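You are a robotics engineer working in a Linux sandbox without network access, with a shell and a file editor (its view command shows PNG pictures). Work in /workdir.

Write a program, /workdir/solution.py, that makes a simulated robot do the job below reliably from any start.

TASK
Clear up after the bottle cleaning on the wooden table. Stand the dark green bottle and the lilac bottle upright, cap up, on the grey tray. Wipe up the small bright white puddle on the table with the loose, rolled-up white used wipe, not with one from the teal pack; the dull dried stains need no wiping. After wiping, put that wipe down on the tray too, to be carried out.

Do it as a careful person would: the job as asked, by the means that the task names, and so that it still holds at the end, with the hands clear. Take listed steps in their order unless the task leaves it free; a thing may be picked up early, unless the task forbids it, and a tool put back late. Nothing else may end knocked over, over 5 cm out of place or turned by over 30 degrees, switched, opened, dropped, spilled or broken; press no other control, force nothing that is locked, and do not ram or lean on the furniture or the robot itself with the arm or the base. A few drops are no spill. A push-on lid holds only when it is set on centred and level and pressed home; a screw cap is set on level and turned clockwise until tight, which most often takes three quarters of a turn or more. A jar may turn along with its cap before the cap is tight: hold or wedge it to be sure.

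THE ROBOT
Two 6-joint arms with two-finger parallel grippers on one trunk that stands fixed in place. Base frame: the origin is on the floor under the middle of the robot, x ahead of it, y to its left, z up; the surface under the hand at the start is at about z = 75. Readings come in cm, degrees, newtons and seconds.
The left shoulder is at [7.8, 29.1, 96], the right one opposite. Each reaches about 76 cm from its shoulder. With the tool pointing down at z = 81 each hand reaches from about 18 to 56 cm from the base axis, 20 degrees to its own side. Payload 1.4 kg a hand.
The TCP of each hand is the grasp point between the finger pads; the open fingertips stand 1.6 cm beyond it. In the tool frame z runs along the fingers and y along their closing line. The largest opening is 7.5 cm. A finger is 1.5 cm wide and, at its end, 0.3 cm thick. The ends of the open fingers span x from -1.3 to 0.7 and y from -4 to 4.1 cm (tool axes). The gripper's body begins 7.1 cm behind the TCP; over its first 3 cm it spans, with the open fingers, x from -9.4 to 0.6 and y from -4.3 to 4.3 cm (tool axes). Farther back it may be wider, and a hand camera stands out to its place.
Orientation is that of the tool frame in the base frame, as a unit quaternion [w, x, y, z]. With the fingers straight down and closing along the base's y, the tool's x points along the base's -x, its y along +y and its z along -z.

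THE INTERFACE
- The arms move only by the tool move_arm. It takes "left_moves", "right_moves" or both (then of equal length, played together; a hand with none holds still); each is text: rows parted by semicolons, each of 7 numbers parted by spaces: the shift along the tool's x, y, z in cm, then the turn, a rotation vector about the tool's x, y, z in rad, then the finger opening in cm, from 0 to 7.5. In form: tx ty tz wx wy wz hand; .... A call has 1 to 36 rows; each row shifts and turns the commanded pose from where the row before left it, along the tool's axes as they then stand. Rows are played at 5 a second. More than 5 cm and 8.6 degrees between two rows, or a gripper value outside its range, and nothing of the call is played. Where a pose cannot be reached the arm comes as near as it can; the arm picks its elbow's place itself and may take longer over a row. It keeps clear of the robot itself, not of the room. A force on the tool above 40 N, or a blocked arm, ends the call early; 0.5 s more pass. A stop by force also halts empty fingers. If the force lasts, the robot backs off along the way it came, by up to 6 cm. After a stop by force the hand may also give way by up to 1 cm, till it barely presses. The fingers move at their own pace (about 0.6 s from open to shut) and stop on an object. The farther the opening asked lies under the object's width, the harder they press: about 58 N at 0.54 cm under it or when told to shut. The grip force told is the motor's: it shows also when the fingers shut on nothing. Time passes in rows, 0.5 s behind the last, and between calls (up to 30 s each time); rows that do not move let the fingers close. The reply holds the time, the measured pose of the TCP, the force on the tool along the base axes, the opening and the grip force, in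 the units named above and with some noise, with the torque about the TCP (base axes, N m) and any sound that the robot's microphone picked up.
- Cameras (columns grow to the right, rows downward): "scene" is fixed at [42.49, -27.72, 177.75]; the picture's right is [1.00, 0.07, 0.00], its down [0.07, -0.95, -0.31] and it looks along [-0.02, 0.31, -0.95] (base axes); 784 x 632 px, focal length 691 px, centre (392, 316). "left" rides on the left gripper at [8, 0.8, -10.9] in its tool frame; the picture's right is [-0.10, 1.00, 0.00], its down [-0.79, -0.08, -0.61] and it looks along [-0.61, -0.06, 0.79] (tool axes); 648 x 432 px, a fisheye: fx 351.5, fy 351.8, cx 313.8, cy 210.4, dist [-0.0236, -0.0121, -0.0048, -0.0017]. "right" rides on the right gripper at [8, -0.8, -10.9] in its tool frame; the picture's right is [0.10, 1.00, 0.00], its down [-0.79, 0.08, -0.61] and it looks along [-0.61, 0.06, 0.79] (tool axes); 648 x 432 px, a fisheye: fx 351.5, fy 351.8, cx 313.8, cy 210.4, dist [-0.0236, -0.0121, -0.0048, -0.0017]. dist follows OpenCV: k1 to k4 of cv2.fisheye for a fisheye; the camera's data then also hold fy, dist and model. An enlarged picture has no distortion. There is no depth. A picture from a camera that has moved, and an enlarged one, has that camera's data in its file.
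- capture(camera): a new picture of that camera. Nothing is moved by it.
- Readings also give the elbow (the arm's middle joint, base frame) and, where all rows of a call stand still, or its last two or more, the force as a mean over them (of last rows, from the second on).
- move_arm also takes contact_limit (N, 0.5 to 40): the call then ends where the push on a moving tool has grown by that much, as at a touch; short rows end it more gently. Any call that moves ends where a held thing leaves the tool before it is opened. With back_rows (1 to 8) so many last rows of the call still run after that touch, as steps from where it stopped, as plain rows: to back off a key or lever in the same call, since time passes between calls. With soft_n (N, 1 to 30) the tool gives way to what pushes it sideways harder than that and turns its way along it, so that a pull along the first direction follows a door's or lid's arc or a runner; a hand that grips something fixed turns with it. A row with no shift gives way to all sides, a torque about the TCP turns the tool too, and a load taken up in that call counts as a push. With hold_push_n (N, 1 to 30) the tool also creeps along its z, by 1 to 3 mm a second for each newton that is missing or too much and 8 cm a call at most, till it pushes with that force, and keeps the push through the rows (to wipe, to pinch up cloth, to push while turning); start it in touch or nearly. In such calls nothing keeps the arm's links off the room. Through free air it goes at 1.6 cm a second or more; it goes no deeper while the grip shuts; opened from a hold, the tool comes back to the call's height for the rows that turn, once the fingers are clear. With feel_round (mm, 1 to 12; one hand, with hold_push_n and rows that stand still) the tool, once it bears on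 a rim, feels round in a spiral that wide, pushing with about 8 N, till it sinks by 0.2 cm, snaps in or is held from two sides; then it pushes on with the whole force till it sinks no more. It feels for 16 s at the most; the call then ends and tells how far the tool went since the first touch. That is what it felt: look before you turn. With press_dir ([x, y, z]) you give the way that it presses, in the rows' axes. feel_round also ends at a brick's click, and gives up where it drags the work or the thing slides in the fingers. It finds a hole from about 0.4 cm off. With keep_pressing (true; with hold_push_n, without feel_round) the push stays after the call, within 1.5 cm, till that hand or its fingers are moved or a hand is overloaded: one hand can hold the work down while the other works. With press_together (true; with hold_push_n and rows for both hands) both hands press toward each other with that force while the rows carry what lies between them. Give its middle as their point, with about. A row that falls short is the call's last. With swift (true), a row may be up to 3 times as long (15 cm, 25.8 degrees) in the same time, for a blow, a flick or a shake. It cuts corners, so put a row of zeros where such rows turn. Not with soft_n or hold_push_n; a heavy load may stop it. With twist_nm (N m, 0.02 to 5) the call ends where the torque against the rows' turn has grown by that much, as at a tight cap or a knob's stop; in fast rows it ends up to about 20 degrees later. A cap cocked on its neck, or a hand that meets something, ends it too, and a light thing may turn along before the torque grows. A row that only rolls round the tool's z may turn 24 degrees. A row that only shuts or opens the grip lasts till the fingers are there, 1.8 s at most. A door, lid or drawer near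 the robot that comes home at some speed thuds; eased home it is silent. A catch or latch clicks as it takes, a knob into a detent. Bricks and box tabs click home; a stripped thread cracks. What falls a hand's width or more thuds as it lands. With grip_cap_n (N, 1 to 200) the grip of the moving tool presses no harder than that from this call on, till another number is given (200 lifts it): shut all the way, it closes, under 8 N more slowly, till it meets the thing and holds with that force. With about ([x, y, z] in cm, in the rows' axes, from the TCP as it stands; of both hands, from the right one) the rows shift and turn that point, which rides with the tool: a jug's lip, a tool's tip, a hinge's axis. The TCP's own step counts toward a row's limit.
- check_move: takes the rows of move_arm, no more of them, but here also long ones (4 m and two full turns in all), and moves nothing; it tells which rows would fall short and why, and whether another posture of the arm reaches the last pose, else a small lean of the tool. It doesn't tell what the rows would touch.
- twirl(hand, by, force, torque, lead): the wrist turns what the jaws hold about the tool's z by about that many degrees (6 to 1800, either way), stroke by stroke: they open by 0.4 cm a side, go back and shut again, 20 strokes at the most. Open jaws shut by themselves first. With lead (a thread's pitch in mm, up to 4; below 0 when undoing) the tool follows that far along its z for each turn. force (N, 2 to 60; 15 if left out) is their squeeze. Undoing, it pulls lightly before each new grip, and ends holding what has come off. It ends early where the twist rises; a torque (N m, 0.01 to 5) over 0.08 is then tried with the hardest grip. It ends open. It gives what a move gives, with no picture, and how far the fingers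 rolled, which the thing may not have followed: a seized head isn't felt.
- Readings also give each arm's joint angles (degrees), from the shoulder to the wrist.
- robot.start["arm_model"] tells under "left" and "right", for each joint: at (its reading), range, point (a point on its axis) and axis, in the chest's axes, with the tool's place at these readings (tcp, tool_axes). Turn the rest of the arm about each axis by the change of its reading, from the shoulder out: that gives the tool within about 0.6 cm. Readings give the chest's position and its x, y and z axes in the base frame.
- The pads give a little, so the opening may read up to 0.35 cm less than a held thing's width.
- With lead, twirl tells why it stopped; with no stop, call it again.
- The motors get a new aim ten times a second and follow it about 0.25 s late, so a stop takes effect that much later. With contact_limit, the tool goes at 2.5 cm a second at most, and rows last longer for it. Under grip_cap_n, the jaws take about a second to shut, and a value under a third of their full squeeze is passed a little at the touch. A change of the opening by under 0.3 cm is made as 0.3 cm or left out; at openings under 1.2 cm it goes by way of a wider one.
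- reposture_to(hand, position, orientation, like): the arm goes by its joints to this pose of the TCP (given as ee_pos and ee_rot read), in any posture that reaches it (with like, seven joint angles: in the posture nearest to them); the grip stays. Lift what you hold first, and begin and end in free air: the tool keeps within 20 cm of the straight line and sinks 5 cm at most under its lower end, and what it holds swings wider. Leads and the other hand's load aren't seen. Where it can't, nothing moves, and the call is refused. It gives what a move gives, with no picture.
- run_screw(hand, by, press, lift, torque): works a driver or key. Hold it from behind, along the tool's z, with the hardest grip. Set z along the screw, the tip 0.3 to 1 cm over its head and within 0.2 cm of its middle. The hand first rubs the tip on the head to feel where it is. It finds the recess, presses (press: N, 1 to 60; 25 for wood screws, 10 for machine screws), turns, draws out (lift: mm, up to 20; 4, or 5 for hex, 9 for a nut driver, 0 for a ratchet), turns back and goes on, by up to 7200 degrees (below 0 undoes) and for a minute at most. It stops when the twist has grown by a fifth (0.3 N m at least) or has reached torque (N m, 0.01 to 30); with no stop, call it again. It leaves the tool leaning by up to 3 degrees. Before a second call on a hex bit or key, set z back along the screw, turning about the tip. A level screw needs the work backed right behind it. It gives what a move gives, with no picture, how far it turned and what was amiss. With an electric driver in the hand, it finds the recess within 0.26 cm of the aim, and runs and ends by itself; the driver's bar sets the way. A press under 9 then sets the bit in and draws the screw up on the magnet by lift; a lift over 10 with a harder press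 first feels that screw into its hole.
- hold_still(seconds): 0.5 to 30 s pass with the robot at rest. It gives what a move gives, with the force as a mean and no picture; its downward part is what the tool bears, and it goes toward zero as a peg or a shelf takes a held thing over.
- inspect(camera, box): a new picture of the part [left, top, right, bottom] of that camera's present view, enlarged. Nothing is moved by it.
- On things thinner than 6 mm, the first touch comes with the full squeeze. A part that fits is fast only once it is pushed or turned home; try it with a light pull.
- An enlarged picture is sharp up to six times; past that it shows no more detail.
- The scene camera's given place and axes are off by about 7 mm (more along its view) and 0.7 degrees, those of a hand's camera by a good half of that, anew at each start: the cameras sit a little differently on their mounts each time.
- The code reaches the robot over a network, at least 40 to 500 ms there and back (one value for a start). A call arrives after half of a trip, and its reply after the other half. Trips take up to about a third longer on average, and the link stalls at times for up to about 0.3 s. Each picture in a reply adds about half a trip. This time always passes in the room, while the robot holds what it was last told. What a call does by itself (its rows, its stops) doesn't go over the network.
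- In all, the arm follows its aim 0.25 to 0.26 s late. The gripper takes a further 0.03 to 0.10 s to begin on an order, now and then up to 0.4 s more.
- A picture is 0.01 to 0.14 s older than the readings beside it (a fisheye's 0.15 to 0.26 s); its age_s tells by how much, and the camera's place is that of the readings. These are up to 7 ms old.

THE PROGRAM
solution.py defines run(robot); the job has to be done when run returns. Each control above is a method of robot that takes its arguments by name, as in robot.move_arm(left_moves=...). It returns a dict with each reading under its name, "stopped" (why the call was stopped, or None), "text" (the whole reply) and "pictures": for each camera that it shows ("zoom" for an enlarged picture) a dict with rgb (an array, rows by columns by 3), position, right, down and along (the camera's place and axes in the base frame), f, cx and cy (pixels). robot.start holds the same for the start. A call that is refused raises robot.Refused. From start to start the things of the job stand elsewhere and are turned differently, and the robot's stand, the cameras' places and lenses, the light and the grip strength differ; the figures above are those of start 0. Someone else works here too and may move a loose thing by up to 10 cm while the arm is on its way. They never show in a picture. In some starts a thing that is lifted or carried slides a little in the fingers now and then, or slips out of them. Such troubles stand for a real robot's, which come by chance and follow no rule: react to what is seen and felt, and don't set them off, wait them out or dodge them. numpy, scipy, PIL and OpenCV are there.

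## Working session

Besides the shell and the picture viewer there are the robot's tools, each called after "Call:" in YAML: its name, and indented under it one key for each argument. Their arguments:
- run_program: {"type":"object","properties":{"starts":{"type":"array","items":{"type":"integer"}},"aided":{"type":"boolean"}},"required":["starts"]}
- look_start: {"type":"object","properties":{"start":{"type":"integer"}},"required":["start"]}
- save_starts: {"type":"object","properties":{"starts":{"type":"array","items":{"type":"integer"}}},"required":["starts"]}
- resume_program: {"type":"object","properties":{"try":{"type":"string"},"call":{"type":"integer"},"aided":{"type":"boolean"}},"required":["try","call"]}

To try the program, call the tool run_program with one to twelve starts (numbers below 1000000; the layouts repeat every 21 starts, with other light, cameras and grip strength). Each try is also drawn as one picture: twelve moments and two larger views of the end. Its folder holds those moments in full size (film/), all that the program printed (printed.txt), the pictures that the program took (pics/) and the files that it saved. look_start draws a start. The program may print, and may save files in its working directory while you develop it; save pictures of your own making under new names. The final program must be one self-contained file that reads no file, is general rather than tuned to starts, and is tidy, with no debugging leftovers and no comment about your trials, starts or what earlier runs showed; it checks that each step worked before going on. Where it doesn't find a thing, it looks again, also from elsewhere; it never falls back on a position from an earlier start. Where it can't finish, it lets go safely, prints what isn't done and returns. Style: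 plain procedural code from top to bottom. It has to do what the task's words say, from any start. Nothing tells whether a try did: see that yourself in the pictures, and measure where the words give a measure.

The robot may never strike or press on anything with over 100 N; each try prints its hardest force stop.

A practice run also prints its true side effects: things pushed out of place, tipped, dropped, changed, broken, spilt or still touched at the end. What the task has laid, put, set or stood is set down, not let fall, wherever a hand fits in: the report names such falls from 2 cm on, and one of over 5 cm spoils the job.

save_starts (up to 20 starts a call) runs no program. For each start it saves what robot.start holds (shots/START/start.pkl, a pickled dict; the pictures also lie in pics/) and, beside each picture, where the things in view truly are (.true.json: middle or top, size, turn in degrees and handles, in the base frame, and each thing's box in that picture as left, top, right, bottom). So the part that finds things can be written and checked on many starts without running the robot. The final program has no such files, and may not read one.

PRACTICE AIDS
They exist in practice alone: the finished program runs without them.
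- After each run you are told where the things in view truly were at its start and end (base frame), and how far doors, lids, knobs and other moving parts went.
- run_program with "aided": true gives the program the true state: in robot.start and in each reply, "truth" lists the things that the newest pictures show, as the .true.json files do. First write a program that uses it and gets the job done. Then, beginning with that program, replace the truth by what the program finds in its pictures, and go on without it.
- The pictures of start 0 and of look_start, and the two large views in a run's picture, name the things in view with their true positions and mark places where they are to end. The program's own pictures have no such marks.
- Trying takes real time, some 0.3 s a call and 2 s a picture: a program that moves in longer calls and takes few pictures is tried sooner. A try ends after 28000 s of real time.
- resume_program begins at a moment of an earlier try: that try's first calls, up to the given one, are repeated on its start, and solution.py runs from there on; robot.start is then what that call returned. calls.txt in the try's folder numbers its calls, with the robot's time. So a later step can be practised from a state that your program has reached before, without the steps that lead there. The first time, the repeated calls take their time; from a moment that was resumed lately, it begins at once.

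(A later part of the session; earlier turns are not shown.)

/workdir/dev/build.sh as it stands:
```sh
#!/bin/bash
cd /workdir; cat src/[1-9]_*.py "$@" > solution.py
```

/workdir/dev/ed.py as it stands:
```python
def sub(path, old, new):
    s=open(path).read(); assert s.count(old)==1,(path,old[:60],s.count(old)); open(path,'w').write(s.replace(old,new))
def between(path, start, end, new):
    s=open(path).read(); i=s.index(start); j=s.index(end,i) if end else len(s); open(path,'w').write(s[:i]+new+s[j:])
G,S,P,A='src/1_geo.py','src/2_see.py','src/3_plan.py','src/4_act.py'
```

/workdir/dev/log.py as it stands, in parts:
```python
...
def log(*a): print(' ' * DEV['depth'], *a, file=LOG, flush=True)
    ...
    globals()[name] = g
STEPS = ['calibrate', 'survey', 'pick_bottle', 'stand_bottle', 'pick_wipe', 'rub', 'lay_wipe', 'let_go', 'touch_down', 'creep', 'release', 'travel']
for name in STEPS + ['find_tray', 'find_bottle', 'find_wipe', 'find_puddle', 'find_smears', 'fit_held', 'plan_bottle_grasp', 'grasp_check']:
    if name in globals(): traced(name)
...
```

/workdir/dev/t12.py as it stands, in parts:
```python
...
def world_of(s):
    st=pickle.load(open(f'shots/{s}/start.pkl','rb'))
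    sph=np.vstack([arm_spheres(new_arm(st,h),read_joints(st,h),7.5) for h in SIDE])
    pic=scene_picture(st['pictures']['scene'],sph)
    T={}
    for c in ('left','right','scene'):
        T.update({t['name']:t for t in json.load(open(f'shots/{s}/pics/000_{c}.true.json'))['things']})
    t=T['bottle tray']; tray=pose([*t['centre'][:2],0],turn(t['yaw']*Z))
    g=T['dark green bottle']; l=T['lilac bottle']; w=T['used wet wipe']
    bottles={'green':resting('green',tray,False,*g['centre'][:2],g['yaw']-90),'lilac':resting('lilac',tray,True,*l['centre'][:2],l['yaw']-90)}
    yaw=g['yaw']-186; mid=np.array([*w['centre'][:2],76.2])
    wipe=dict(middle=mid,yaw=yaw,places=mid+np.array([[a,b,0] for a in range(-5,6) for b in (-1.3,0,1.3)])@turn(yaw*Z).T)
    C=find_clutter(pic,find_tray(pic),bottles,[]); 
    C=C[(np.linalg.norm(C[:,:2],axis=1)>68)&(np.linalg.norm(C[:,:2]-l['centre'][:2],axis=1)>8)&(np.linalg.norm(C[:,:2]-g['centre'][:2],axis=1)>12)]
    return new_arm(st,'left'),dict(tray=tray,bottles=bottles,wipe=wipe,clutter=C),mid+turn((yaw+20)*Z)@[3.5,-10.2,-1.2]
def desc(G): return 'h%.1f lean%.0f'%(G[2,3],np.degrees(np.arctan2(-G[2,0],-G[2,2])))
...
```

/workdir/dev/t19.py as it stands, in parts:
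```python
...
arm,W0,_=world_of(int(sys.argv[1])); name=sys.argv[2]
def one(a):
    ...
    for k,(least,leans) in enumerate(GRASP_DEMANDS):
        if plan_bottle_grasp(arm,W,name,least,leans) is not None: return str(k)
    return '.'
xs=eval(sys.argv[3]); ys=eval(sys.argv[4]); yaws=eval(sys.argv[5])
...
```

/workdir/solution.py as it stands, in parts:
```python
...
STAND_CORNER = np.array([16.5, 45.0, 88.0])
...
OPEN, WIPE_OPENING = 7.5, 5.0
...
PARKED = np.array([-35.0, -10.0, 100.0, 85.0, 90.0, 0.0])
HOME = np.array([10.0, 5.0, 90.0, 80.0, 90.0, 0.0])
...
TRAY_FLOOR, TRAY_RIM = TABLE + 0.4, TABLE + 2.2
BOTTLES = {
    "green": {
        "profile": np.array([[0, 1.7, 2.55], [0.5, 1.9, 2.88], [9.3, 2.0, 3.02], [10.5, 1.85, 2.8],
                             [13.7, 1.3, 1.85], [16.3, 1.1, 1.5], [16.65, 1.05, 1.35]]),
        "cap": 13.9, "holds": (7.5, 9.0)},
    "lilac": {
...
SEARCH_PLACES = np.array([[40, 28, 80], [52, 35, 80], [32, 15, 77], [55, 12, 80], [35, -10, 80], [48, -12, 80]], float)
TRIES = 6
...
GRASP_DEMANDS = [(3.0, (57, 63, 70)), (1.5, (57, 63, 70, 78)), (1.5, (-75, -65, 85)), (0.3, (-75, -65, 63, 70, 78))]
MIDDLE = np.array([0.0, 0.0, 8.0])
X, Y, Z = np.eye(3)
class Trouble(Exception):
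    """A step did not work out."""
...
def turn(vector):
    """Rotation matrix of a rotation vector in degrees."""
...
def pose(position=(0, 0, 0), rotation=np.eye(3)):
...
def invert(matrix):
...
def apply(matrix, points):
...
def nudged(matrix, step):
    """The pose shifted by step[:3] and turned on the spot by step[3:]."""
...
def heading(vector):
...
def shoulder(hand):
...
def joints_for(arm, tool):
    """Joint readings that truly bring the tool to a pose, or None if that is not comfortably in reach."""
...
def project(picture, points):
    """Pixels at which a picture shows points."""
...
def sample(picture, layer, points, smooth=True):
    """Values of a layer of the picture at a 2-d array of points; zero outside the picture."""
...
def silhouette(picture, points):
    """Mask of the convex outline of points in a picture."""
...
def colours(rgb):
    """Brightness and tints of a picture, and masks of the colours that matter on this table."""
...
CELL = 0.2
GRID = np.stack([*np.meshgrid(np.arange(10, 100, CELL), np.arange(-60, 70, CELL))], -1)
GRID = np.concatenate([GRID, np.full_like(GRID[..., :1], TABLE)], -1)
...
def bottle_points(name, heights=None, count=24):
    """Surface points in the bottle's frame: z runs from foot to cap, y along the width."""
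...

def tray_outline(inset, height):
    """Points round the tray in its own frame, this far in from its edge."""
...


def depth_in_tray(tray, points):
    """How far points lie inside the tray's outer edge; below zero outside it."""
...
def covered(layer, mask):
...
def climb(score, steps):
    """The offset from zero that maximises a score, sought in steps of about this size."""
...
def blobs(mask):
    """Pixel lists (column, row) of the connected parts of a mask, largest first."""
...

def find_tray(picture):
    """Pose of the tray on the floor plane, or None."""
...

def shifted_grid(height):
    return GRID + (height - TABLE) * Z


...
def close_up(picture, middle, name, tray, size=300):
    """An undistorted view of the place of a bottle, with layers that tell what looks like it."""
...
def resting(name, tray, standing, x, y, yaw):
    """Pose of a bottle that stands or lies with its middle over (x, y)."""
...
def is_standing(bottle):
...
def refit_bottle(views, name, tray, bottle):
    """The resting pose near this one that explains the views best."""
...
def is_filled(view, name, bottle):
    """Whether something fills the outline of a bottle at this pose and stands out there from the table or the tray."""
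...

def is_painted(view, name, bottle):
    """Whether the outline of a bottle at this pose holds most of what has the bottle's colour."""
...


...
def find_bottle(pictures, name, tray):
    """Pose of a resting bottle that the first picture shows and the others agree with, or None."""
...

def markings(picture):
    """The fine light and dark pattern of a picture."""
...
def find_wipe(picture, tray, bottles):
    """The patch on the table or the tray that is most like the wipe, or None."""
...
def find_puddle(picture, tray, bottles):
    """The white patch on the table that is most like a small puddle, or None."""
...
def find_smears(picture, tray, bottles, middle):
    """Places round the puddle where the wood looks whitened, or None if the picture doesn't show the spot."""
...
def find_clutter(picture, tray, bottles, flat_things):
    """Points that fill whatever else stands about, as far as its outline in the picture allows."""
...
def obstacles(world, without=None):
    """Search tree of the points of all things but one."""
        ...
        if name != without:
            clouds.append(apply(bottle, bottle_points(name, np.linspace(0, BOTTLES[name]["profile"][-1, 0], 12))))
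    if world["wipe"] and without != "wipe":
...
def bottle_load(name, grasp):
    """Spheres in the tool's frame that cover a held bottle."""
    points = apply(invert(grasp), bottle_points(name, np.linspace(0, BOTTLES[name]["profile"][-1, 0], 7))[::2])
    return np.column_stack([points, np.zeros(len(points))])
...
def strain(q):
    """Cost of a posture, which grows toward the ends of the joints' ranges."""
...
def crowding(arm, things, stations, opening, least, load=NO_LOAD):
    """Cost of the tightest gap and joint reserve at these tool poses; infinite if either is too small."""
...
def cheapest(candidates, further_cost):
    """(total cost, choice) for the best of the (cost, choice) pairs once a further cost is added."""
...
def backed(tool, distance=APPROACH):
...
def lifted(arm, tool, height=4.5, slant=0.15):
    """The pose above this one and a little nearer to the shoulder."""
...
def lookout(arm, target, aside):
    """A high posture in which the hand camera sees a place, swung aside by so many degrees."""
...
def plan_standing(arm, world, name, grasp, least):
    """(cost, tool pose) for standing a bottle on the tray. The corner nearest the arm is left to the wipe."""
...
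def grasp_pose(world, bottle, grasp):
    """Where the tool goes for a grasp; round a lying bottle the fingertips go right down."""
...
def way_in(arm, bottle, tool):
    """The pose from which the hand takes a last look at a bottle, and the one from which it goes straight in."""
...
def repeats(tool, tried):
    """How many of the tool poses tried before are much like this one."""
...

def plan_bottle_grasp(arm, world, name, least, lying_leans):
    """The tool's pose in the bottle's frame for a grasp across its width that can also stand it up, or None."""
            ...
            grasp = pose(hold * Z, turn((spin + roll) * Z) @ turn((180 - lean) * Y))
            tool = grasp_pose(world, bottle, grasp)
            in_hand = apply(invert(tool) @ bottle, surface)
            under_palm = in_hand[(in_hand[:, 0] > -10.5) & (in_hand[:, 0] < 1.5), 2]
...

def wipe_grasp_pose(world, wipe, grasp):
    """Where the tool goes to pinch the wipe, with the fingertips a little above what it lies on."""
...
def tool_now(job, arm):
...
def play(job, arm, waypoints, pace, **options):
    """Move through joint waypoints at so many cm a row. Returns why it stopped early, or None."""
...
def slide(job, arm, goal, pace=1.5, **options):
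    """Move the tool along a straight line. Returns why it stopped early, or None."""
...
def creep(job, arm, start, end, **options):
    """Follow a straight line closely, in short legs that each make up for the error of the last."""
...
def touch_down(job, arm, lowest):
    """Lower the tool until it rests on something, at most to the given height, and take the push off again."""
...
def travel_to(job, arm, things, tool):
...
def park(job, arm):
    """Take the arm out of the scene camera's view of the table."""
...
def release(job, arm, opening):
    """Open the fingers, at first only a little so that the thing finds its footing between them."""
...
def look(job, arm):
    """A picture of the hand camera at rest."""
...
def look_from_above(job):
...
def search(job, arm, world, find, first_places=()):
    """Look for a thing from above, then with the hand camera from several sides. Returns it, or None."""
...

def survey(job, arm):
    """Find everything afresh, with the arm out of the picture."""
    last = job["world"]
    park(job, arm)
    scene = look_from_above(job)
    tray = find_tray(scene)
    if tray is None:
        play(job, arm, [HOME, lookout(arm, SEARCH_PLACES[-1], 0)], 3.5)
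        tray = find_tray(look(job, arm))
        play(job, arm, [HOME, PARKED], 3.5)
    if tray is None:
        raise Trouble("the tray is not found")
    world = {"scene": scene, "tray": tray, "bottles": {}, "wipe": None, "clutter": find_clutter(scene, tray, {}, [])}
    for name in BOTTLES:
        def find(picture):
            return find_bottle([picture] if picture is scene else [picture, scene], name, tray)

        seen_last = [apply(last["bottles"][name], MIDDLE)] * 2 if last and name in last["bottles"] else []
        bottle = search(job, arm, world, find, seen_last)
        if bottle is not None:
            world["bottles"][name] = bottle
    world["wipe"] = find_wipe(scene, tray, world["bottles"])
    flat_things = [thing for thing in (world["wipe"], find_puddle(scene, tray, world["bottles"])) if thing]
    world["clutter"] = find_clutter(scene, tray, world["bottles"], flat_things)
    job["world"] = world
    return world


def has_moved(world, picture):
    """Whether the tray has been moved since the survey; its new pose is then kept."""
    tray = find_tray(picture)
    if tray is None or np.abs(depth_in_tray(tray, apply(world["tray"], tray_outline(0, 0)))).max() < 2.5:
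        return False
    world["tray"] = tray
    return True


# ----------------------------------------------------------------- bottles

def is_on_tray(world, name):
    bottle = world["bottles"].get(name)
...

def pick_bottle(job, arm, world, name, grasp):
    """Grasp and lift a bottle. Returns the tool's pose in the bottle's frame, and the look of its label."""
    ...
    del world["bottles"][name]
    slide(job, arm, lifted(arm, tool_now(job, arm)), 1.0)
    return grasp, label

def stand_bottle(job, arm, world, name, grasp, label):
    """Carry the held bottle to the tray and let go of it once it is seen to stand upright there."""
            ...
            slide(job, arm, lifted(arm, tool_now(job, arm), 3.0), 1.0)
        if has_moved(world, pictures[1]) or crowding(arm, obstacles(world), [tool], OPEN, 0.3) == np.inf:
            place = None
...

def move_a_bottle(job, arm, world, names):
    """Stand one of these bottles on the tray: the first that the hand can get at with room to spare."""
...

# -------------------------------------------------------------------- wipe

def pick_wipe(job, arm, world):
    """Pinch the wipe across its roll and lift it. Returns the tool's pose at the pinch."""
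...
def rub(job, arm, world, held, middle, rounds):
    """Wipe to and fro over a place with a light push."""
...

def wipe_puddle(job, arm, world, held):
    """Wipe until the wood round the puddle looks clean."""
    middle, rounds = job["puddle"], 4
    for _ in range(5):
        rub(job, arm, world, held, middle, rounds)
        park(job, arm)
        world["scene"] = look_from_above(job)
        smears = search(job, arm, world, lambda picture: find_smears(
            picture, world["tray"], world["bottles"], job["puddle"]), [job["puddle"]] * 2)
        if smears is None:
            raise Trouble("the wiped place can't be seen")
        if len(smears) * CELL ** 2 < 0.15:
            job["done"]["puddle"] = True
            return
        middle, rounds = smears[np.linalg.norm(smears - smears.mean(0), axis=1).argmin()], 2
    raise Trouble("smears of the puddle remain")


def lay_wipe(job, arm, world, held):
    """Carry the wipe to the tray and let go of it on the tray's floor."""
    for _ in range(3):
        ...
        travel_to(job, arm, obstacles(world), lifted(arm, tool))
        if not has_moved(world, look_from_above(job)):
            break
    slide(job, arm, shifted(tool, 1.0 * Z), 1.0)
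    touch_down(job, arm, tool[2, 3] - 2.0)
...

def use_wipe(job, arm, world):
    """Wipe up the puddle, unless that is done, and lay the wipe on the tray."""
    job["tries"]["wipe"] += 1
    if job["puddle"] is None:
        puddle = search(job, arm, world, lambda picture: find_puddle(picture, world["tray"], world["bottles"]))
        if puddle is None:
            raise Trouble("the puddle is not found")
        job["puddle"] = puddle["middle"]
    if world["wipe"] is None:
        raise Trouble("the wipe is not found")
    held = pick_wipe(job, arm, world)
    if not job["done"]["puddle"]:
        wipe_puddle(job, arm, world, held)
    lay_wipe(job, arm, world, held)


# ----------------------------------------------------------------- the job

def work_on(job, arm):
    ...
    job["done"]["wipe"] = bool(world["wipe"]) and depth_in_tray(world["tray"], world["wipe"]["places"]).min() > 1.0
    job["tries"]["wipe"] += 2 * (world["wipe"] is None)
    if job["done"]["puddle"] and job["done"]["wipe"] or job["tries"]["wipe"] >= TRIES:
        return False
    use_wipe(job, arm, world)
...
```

```bash
cd /workdir && cp -r src dev/src_v015 && python3 - <<'EOF'
exec(open('dev/ed.py').read())
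between(S,'def find_tray(','def shifted_grid(','''def tray_layer(picture):
    """One where a picture has the tray's grey, minus two where it shows wood."""
    masks = colours(picture["rgb"])
    grey = masks["grey"] & (masks["bright"] < 1.15 * np.median(masks["bright"][masks["wood"]]))
    return (grey.astype(np.float32) - 2 * masks["wood"]) * picture["clear"]


def tray_fill(picture, layer, tray):
    """Grey inside the rim of a tray at this pose, less the grey just outside it, in shares of the tray's area."""
    rim = apply(tray, tray_outline(0.0, TRAY_RIM))
    inside = silhouette(picture, rim)
    outside = cv2.subtract(silhouette(picture, apply(tray, tray_outline(-2.0, TRAY_RIM))), inside)
    area = cv2.contourArea(project(picture, rim).astype(np.float32))
    return (covered(layer, inside) - 0.5 * covered(layer, outside)) / area


def refit_tray(picture, layer, guess):
    def moved(x):
        return nudged(guess, [x[0], x[1], 0, 0, 0, x[2]])

    return moved(climb(lambda x: tray_fill(picture, layer, moved(x)) - 2e-5 * x @ x, [3.0, 3.0, 8.0]))


def find_tray(picture):
    """Pose of the tray on the floor plane, or None."""
    layer = tray_layer(picture)
    flat = sample(picture, np.uint8(layer > 0), shifted_grid(TRAY_FLOOR), smooth=False)
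    flat = cv2.morphologyEx(flat * (GRID[..., 0] > STAND_CORNER[0]), cv2.MORPH_OPEN, np.ones((21, 21), np.uint8))
    for cells in blobs(flat)[:3]:
        middle = GRID[cells[:, 1], cells[:, 0], :2].mean(0)
        if len(cells) * CELL ** 2 > 250 and abs(middle[1]) < 45:
            guesses = [pose([*middle, 0], turn(yaw * Z)) for yaw in range(0, 180, 10)]
            tray = refit_tray(picture, layer, max(guesses, key=lambda guess: tray_fill(picture, layer, guess)))
            if tray_fill(picture, layer, tray) > 0.5:
                return tray
    return None


''')
sub(S,'def is_painted(','''def is_gone(picture, name, tray, bottle):
    """Whether a picture shows the bare table or tray where a bottle was."""
    view = close_up(picture, apply(bottle, MIDDLE), name, tray)
    inside = silhouette(view, apply(bottle, bottle_points(name)))
    return covered(np.uint8(view["like"] < 0), inside) > 0.3 * cv2.countNonZero(inside)


def is_painted(''')
sub(S,'def markings(','''def follow_bottle(picture, name, tray, bottle):
    """Pose of a bottle seen before: found by its colour, or by its outline where only its cap shows; or None."""
    found = find_bottle([picture], name, tray)
    if found is not None or not is_standing(bottle):
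        return found
    view = close_up(picture, apply(bottle, MIDDLE), name, tray)
    found = refit_bottle([view], name, tray, bottle)
    if is_filled(view, name, found) and np.linalg.norm(found[:2, 3] - bottle[:2, 3]) < 2.5:
        return pose(found[:3, 3], turn(heading(bottle[:, 0]) * Z))
    return None


def markings(''')
between(P,'def plan_bottle_grasp(','def wipe_grasp_pose(','''def grasp_options(arm, world, name, least, lying_leans, most_roll):
    """(cost, tool pose in the bottle's frame) for grasps across a bottle's width that keep this gap to other things."""
    bottle, things, surface = world["bottles"][name], obstacles(world, name), bottle_cloud(name)
    leans = STANDING_LEANS if is_standing(bottle) else lying_leans
    rolls = (0,) if is_standing(bottle) else range(-most_roll, most_roll + 1, 3)

    def tightness(grasp):
        tool = grasp_pose(world, bottle, grasp)
        return crowding(arm, things, [tool, *way_in(arm, bottle, tool), lifted(arm, tool)], OPEN, least)

    options = []
    for spin, lean, hold in itertools.product((0, 180), leans, BOTTLES[name]["holds"]):
        candidates = []
        for roll in rolls:
            grasp = pose(hold * Z, turn((spin + roll) * Z) @ turn((180 - lean) * Y))
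            tool = grasp_pose(world, bottle, grasp)
            in_hand = apply(invert(tool) @ bottle, surface)
            under_palm = in_hand[(in_hand[:, 0] > -10.5) & (in_hand[:, 0] < 1.5), 2]
            q = joints_for(arm, tool)
            if q is not None and tool[2, 2] < -0.3 and under_palm.min() > -5.0:
                cost = (roll / 8) ** 2 + 0.35 * abs(hold - 8) + 0.8 * repeats(tool, arm["tried"])
                candidates.append((strain(q) + cost, grasp))
        options.append(cheapest(candidates, tightness))
    return options


def plan_bottle_grasp(arm, world, name, least, lying_leans):
    """The tool's pose in the bottle's frame for a grasp with which the bottle can be stood on the tray, or None."""
    bottle = world["bottles"][name]
    return cheapest(grasp_options(arm, world, name, least, lying_leans, 15), lambda grasp: plan_standing(
        arm, world, name, invert(bottle) @ grasp_pose(world, bottle, grasp), least)[0])[1]


def handy_places(arm, world, name):
    """Poses on the free table in which a lying bottle can be taken so as to be stood up, the roomiest first."""
    things, places = obstacles(world, name), []
    for radius, swing in itertools.product((36, 42, 48), range(-35, 26, 10)):
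        middle = shoulder(arm["hand"]) + radius * turn(swing * Z)[:, 0]
        place = resting(name, world["tray"], False, *middle[:2], swing + 80)
        points = apply(place, bottle_cloud(name))
        gap = things.query(points)[0].min()
        if world["puddle"]:
            gap = min(gap, cKDTree(world["puddle"]["places"]).query(points)[0].min())
        if gap > 3.5:
            places.append((gap, place))
    for _, place in sorted(places, key=lambda entry: -entry[0]):
        trial = dict(world, bottles={**world["bottles"], name: place})
        if plan_bottle_grasp(arm, trial, name, *GRASP_DEMANDS[1]) is not None:
            yield place


def plan_shift(arm, world, name):
    """A grasp from above for a bottle that lies awkwardly and a handier place for it, or None."""
    bottle, things = world["bottles"][name], obstacles(world, name)
    options = [option for option in grasp_options(arm, world, name, 0.5, SHIFTING_LEANS, 21) if option[0] < np.inf]
    if is_standing(bottle) or not options:
        return None
    for place in handy_places(arm, world, name):
        def tightness(grasp):
            tool = grasp_pose(world, place, grasp)
            return crowding(arm, things, [tool, lifted(arm, tool), backed(tool, 7.0)], OPEN, 1.0)

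        grasp = cheapest(options, tightness)[1]
        if grasp is not None:
            return grasp, place
    return None


''')
sub(P,'apply(bottle, bottle_points(name, np.linspace(0, BOTTLES[name]["profile"][-1, 0], 12))))','apply(bottle, bottle_cloud(name)))')
sub(P,'bottle_points(name, np.linspace(0, BOTTLES[name]["profile"][-1, 0], 7))[::2])','bottle_cloud(name, 7)[::2])')
sub(S,'def tray_outline(','''def bottle_cloud(name, rings=12):
    return bottle_points(name, np.linspace(0, BOTTLES[name]["profile"][-1, 0], rings))


def tray_outline(''')
sub(G,'MIDDLE = ','STANDING_LEANS = (-45, -30, -15, 0, 15, 25, 35, 45, 55, 65)\nSHIFTING_LEANS = (-108, -90, -72, -57, 57, 72, 90, 108, 122)\nMIDDLE = ')
between(A,'def survey(','# ----------------------------------------------------------------- bottles','''def survey(job, arm):
    """Find everything afresh, with the arm out of the picture."""
    known = job["world"]["bottles"] if job["world"] else {}
    park(job, arm)
    scene = look_from_above(job)
    tray = find_tray(scene)
    if tray is None:
        play(job, arm, [HOME, lookout(arm, SEARCH_PLACES[-1], 0)], 3.5)
        tray = find_tray(look(job, arm))
        play(job, arm, [HOME, PARKED], 3.5)
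    if tray is None:
        raise Trouble("the tray is not found")
    world = {"scene": scene, "tray": tray, "bottles": {}, "wipe": None, "clutter": find_clutter(scene, tray, {}, [])}
    for name in BOTTLES:
        def find(picture):
            if picture is not scene:
                return find_bottle([picture, scene], name, tray)
            return follow_bottle(scene, name, tray, known[name]) if name in known else find_bottle([scene], name, tray)

        bottle = search(job, arm, world, find, [apply(known[name], MIDDLE)] * 2 if name in known else [])
        if bottle is not None:
            world["bottles"][name] = bottle
    world["wipe"] = find_wipe(scene, tray, world["bottles"])
    world["puddle"] = job["puddle"] = job["puddle"] or find_puddle(scene, tray, world["bottles"])
    flat_things = [world[thing] for thing in ("wipe", "puddle") if world[thing]]
    world["clutter"] = find_clutter(scene, tray, world["bottles"], flat_things)
    job["world"] = world
    return world


def keep_up(world, picture):
    """Follow the tray and the bottles if a picture from above shows that they were moved. Tells whether any was."""
    layer = tray_layer(picture)
    tray = refit_tray(picture, layer, world["tray"])
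    moved = (tray_fill(picture, layer, tray) > tray_fill(picture, layer, world["tray"]) + 0.05
             and np.abs(depth_in_tray(tray, apply(world["tray"], tray_outline(0, 0)))).max() > 2.0)
    if moved:
        world["tray"] = tray
    for name, bottle in world["bottles"].items():
        found = find_bottle([picture], name, world["tray"]) if is_gone(picture, name, world["tray"], bottle) else None
        if found is not None:
            world["bottles"][name], moved = found, True
    return moved


''')
between(A,'def pick_bottle(','    tool = grasp_pose(world, bottle, grasp)\n    far','''def last_look(job, arm, world, name):
    """The pose of a bottle as seen from close by, just before it is taken."""
    bottle, tray = world["bottles"][name], world["tray"]
    close, above = look(job, arm), look_from_above(job)
    views = [close_up(picture, apply(bottle, MIDDLE), name, tray) for picture in (close, world["scene"])]
    seen = refit_bottle(views[:1], name, tray, bottle)
    if keep_up(world, above):
        raise Trouble("something has been moved")
    if (is_gone(above, name, tray, bottle) or not is_filled(views[0], name, seen)
            or np.linalg.norm(apply(seen, MIDDLE) - apply(bottle, MIDDLE)) > 2.0):
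        raise Trouble(f"the {name} bottle is no longer where it was")
    return refit_bottle(views, name, tray, seen)


def pick_bottle(job, arm, world, name, grasp):
    """Grasp and lift a bottle. Returns the tool's pose in the bottle's frame, and the look of its label."""
    bottle = world["bottles"][name]
    arm["tried"].append(grasp_pose(world, bottle, grasp))
    travel_to(job, arm, obstacles(world), way_in(arm, bottle, grasp_pose(world, bottle, grasp))[0])
    bottle = world["bottles"][name] = last_look(job, arm, world, name)
''')
sub(A,'''    slide(job, arm, lifted(arm, tool_now(job, arm)), 1.0)
    return grasp, label''','''    keep_up(world, look_from_above(job))
    slide(job, arm, lifted(arm, tool_now(job, arm)), 1.0)
    return grasp, label''')
sub(A,'if has_moved(world, pictures[1]) or','if keep_up(world, pictures[1]) or')
between(A,'def move_a_bottle(','# -------------------------------------------------------------------- wipe','''def shift_bottle(job, arm, world, name, grasp, place):
    """Lay a lying bottle down at another place."""
    pick_bottle(job, arm, world, name, grasp)
    tool = grasp_pose(world, place, grasp)
    travel_to(job, arm, obstacles(world), lifted(arm, tool))
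    touch_down(job, arm, tool[2, 3] - 1.5)
    world["bottles"][name] = place
    release(job, arm, OPEN)
    creep(job, arm, tool_now(job, arm), backed(tool_now(job, arm), 7.0))


def move_a_bottle(job, arm, world, names):
    """Stand the bottle on the tray that the hand can best get at; if it can't, lay one in a handier way first."""
    for (least, leans), name in itertools.product(GRASP_DEMANDS, names):
        grasp = plan_bottle_grasp(arm, world, name, least, leans)
        if grasp is not None:
            job["tries"][name] += 1
            stand_bottle(job, arm, world, name, *pick_bottle(job, arm, world, name, grasp))
            return
    for name in names:
        job["tries"][name] += 1
        shift = plan_shift(arm, world, name)
        if shift:
            shift_bottle(job, arm, world, name, *shift)
            return
    raise Trouble("no grasp is found for the " + " or ".join(names) + " bottle")


''')
between(A,'def wipe_puddle(','def lay_wipe(','''def wipe_puddle(job, arm, world, held):
    """Wipe until the wood round the puddle looks clean, or until more wiping seems of no use."""
    puddle = world["puddle"]["middle"]
    middle, rounds = puddle, 4
    while not job["done"]["puddle"] and job["tries"]["puddle"] < TRIES:
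        job["tries"]["puddle"] += 1
        rub(job, arm, world, held, middle, rounds)
        park(job, arm)
        world["scene"] = look_from_above(job)
        keep_up(world, world["scene"])
        smears = search(job, arm, world, lambda picture: find_smears(
            picture, world["tray"], world["bottles"], puddle), [puddle] * 2)
        if smears is None:
            return
        job["done"]["puddle"] = len(smears) * CELL ** 2 < 0.15
        if not job["done"]["puddle"]:
            middle, rounds = smears[np.linalg.norm(smears - smears.mean(0), axis=1).argmin()], 2


''')
sub(A,'''        if not has_moved(world, look_from_above(job)):
            break
''','''        if not keep_up(world, look_from_above(job)):
            break
    else:
        raise Trouble("the things on the tray don't stay put")
''')
between(A,'def use_wipe(','# ----------------------------------------------------------------- the job','''def use_wipe(job, arm, world):
    """Wipe up the puddle, unless that is done, and lay the wipe on the tray."""
    job["tries"]["wipe"] += 1
    if world["puddle"] is None:
        world["puddle"] = job["puddle"] = search(
            job, arm, world, lambda picture: find_puddle(picture, world["tray"], world["bottles"]))
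    for thing in ("puddle", "wipe"):
        if world[thing] is None:
            job["tries"]["wipe"] += 1
            raise Trouble(f"the {thing} is not found")
    held = pick_wipe(job, arm, world)
    wipe_puddle(job, arm, world, held)
    lay_wipe(job, arm, world, held)


''')
sub(A,'''    job["tries"]["wipe"] += 2 * (world["wipe"] is None)
    if job["done"]["puddle"] and job["done"]["wipe"] or job["tries"]["wipe"] >= TRIES:
''','''    wiping_is_over = job["done"]["puddle"] or job["tries"]["puddle"] >= TRIES
    if wiping_is_over and job["done"]["wipe"] or job["tries"]["wipe"] >= TRIES:
''')
sub('dev/log.py',"'plan_bottle_grasp', 'grasp_check']","'plan_bottle_grasp', 'plan_shift', 'keep_up', 'follow_bottle', 'last_look']")
sub('dev/log.py',"'stand_bottle', 'pick_wipe'","'stand_bottle', 'shift_bottle', 'pick_wipe'")
sub('dev/t12.py','wipe=wipe,clutter=C)','wipe=wipe,clutter=C,puddle=None)')
sub('dev/t19.py',"    return '.'","    return 's' if plan_shift(arm,W,name) else '.'")
EOF
dev/build.sh; python3 -m pyflakes solution.py; time python3 dev/t19.py 4 green 'range(58,69,2)' 'range(4,30,10)' '(46,61,76,91,106)'; time python3 dev/t19.py 4 lilac 'range(25,66,8)' 'range(-30,41,10)' 'range(0,360,45)'; python3 dev/t12.py | grep lilac | awk '{print $3,$4}' | sort | uniq -c
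```

```text
yaws [46, 61, 76, 91, 106]
x\y     4    14    24
 58 s2002 s2000 ss210
 60 ss002 s2000 ss220
 62 sss02 ss200 sss21
 64 s..s. sss00 sss22
 66 ..... ss.s0 ssss2
 68 ..... s...0 sss.s
yaws [0, 45, 90, 135, 180, 225, 270, 315]
x\y      -30      -20      -10        0       10       20       30       40
 25 .02..ss. s02.ssss 312sssss 312sss33 001sss10 001sss10 001sss10 0012ss10
 33 ..22..ss s1221sss 322333ss 3022s333 0002s111 0002s100 0001s100 0001s200
 41 ........ ss220sss s32330ss s002333s 10022011 10022000 10002000 10002200
 49 ........ ........ .s2333ss s102333s s002201s s002200s s1022201 ss002200
 57 ........ ........ ....3... ss0231ss ss0220ss ss02200s ss12220s ss00220s
 65 ........ ........ ........ ..s..... sss220ss ss2220ss sss322ss ........
     13 h10.0 lean45
      1 h10.0 lean55
      3 h11.0 lean35
      2 h8.0 lean-30
      2 h8.0 lean65
python3.13: No module named pyflakes

real	0m35.634s
user	1m9.626s
sys	0m0.199s

real	2m46.492s
user	4m52.681s
sys	0m0.136s
```

```bash
cd /workdir && ls && wc -l src/* solution.py
```

```text
dev
log.txt
pics
runs
shots
solution.py
src
start0
   432 src/1_geo.py
   395 src/2_see.py
   338 src/3_plan.py
   492 src/4_act.py
  1657 solution.py
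  3314 total
```

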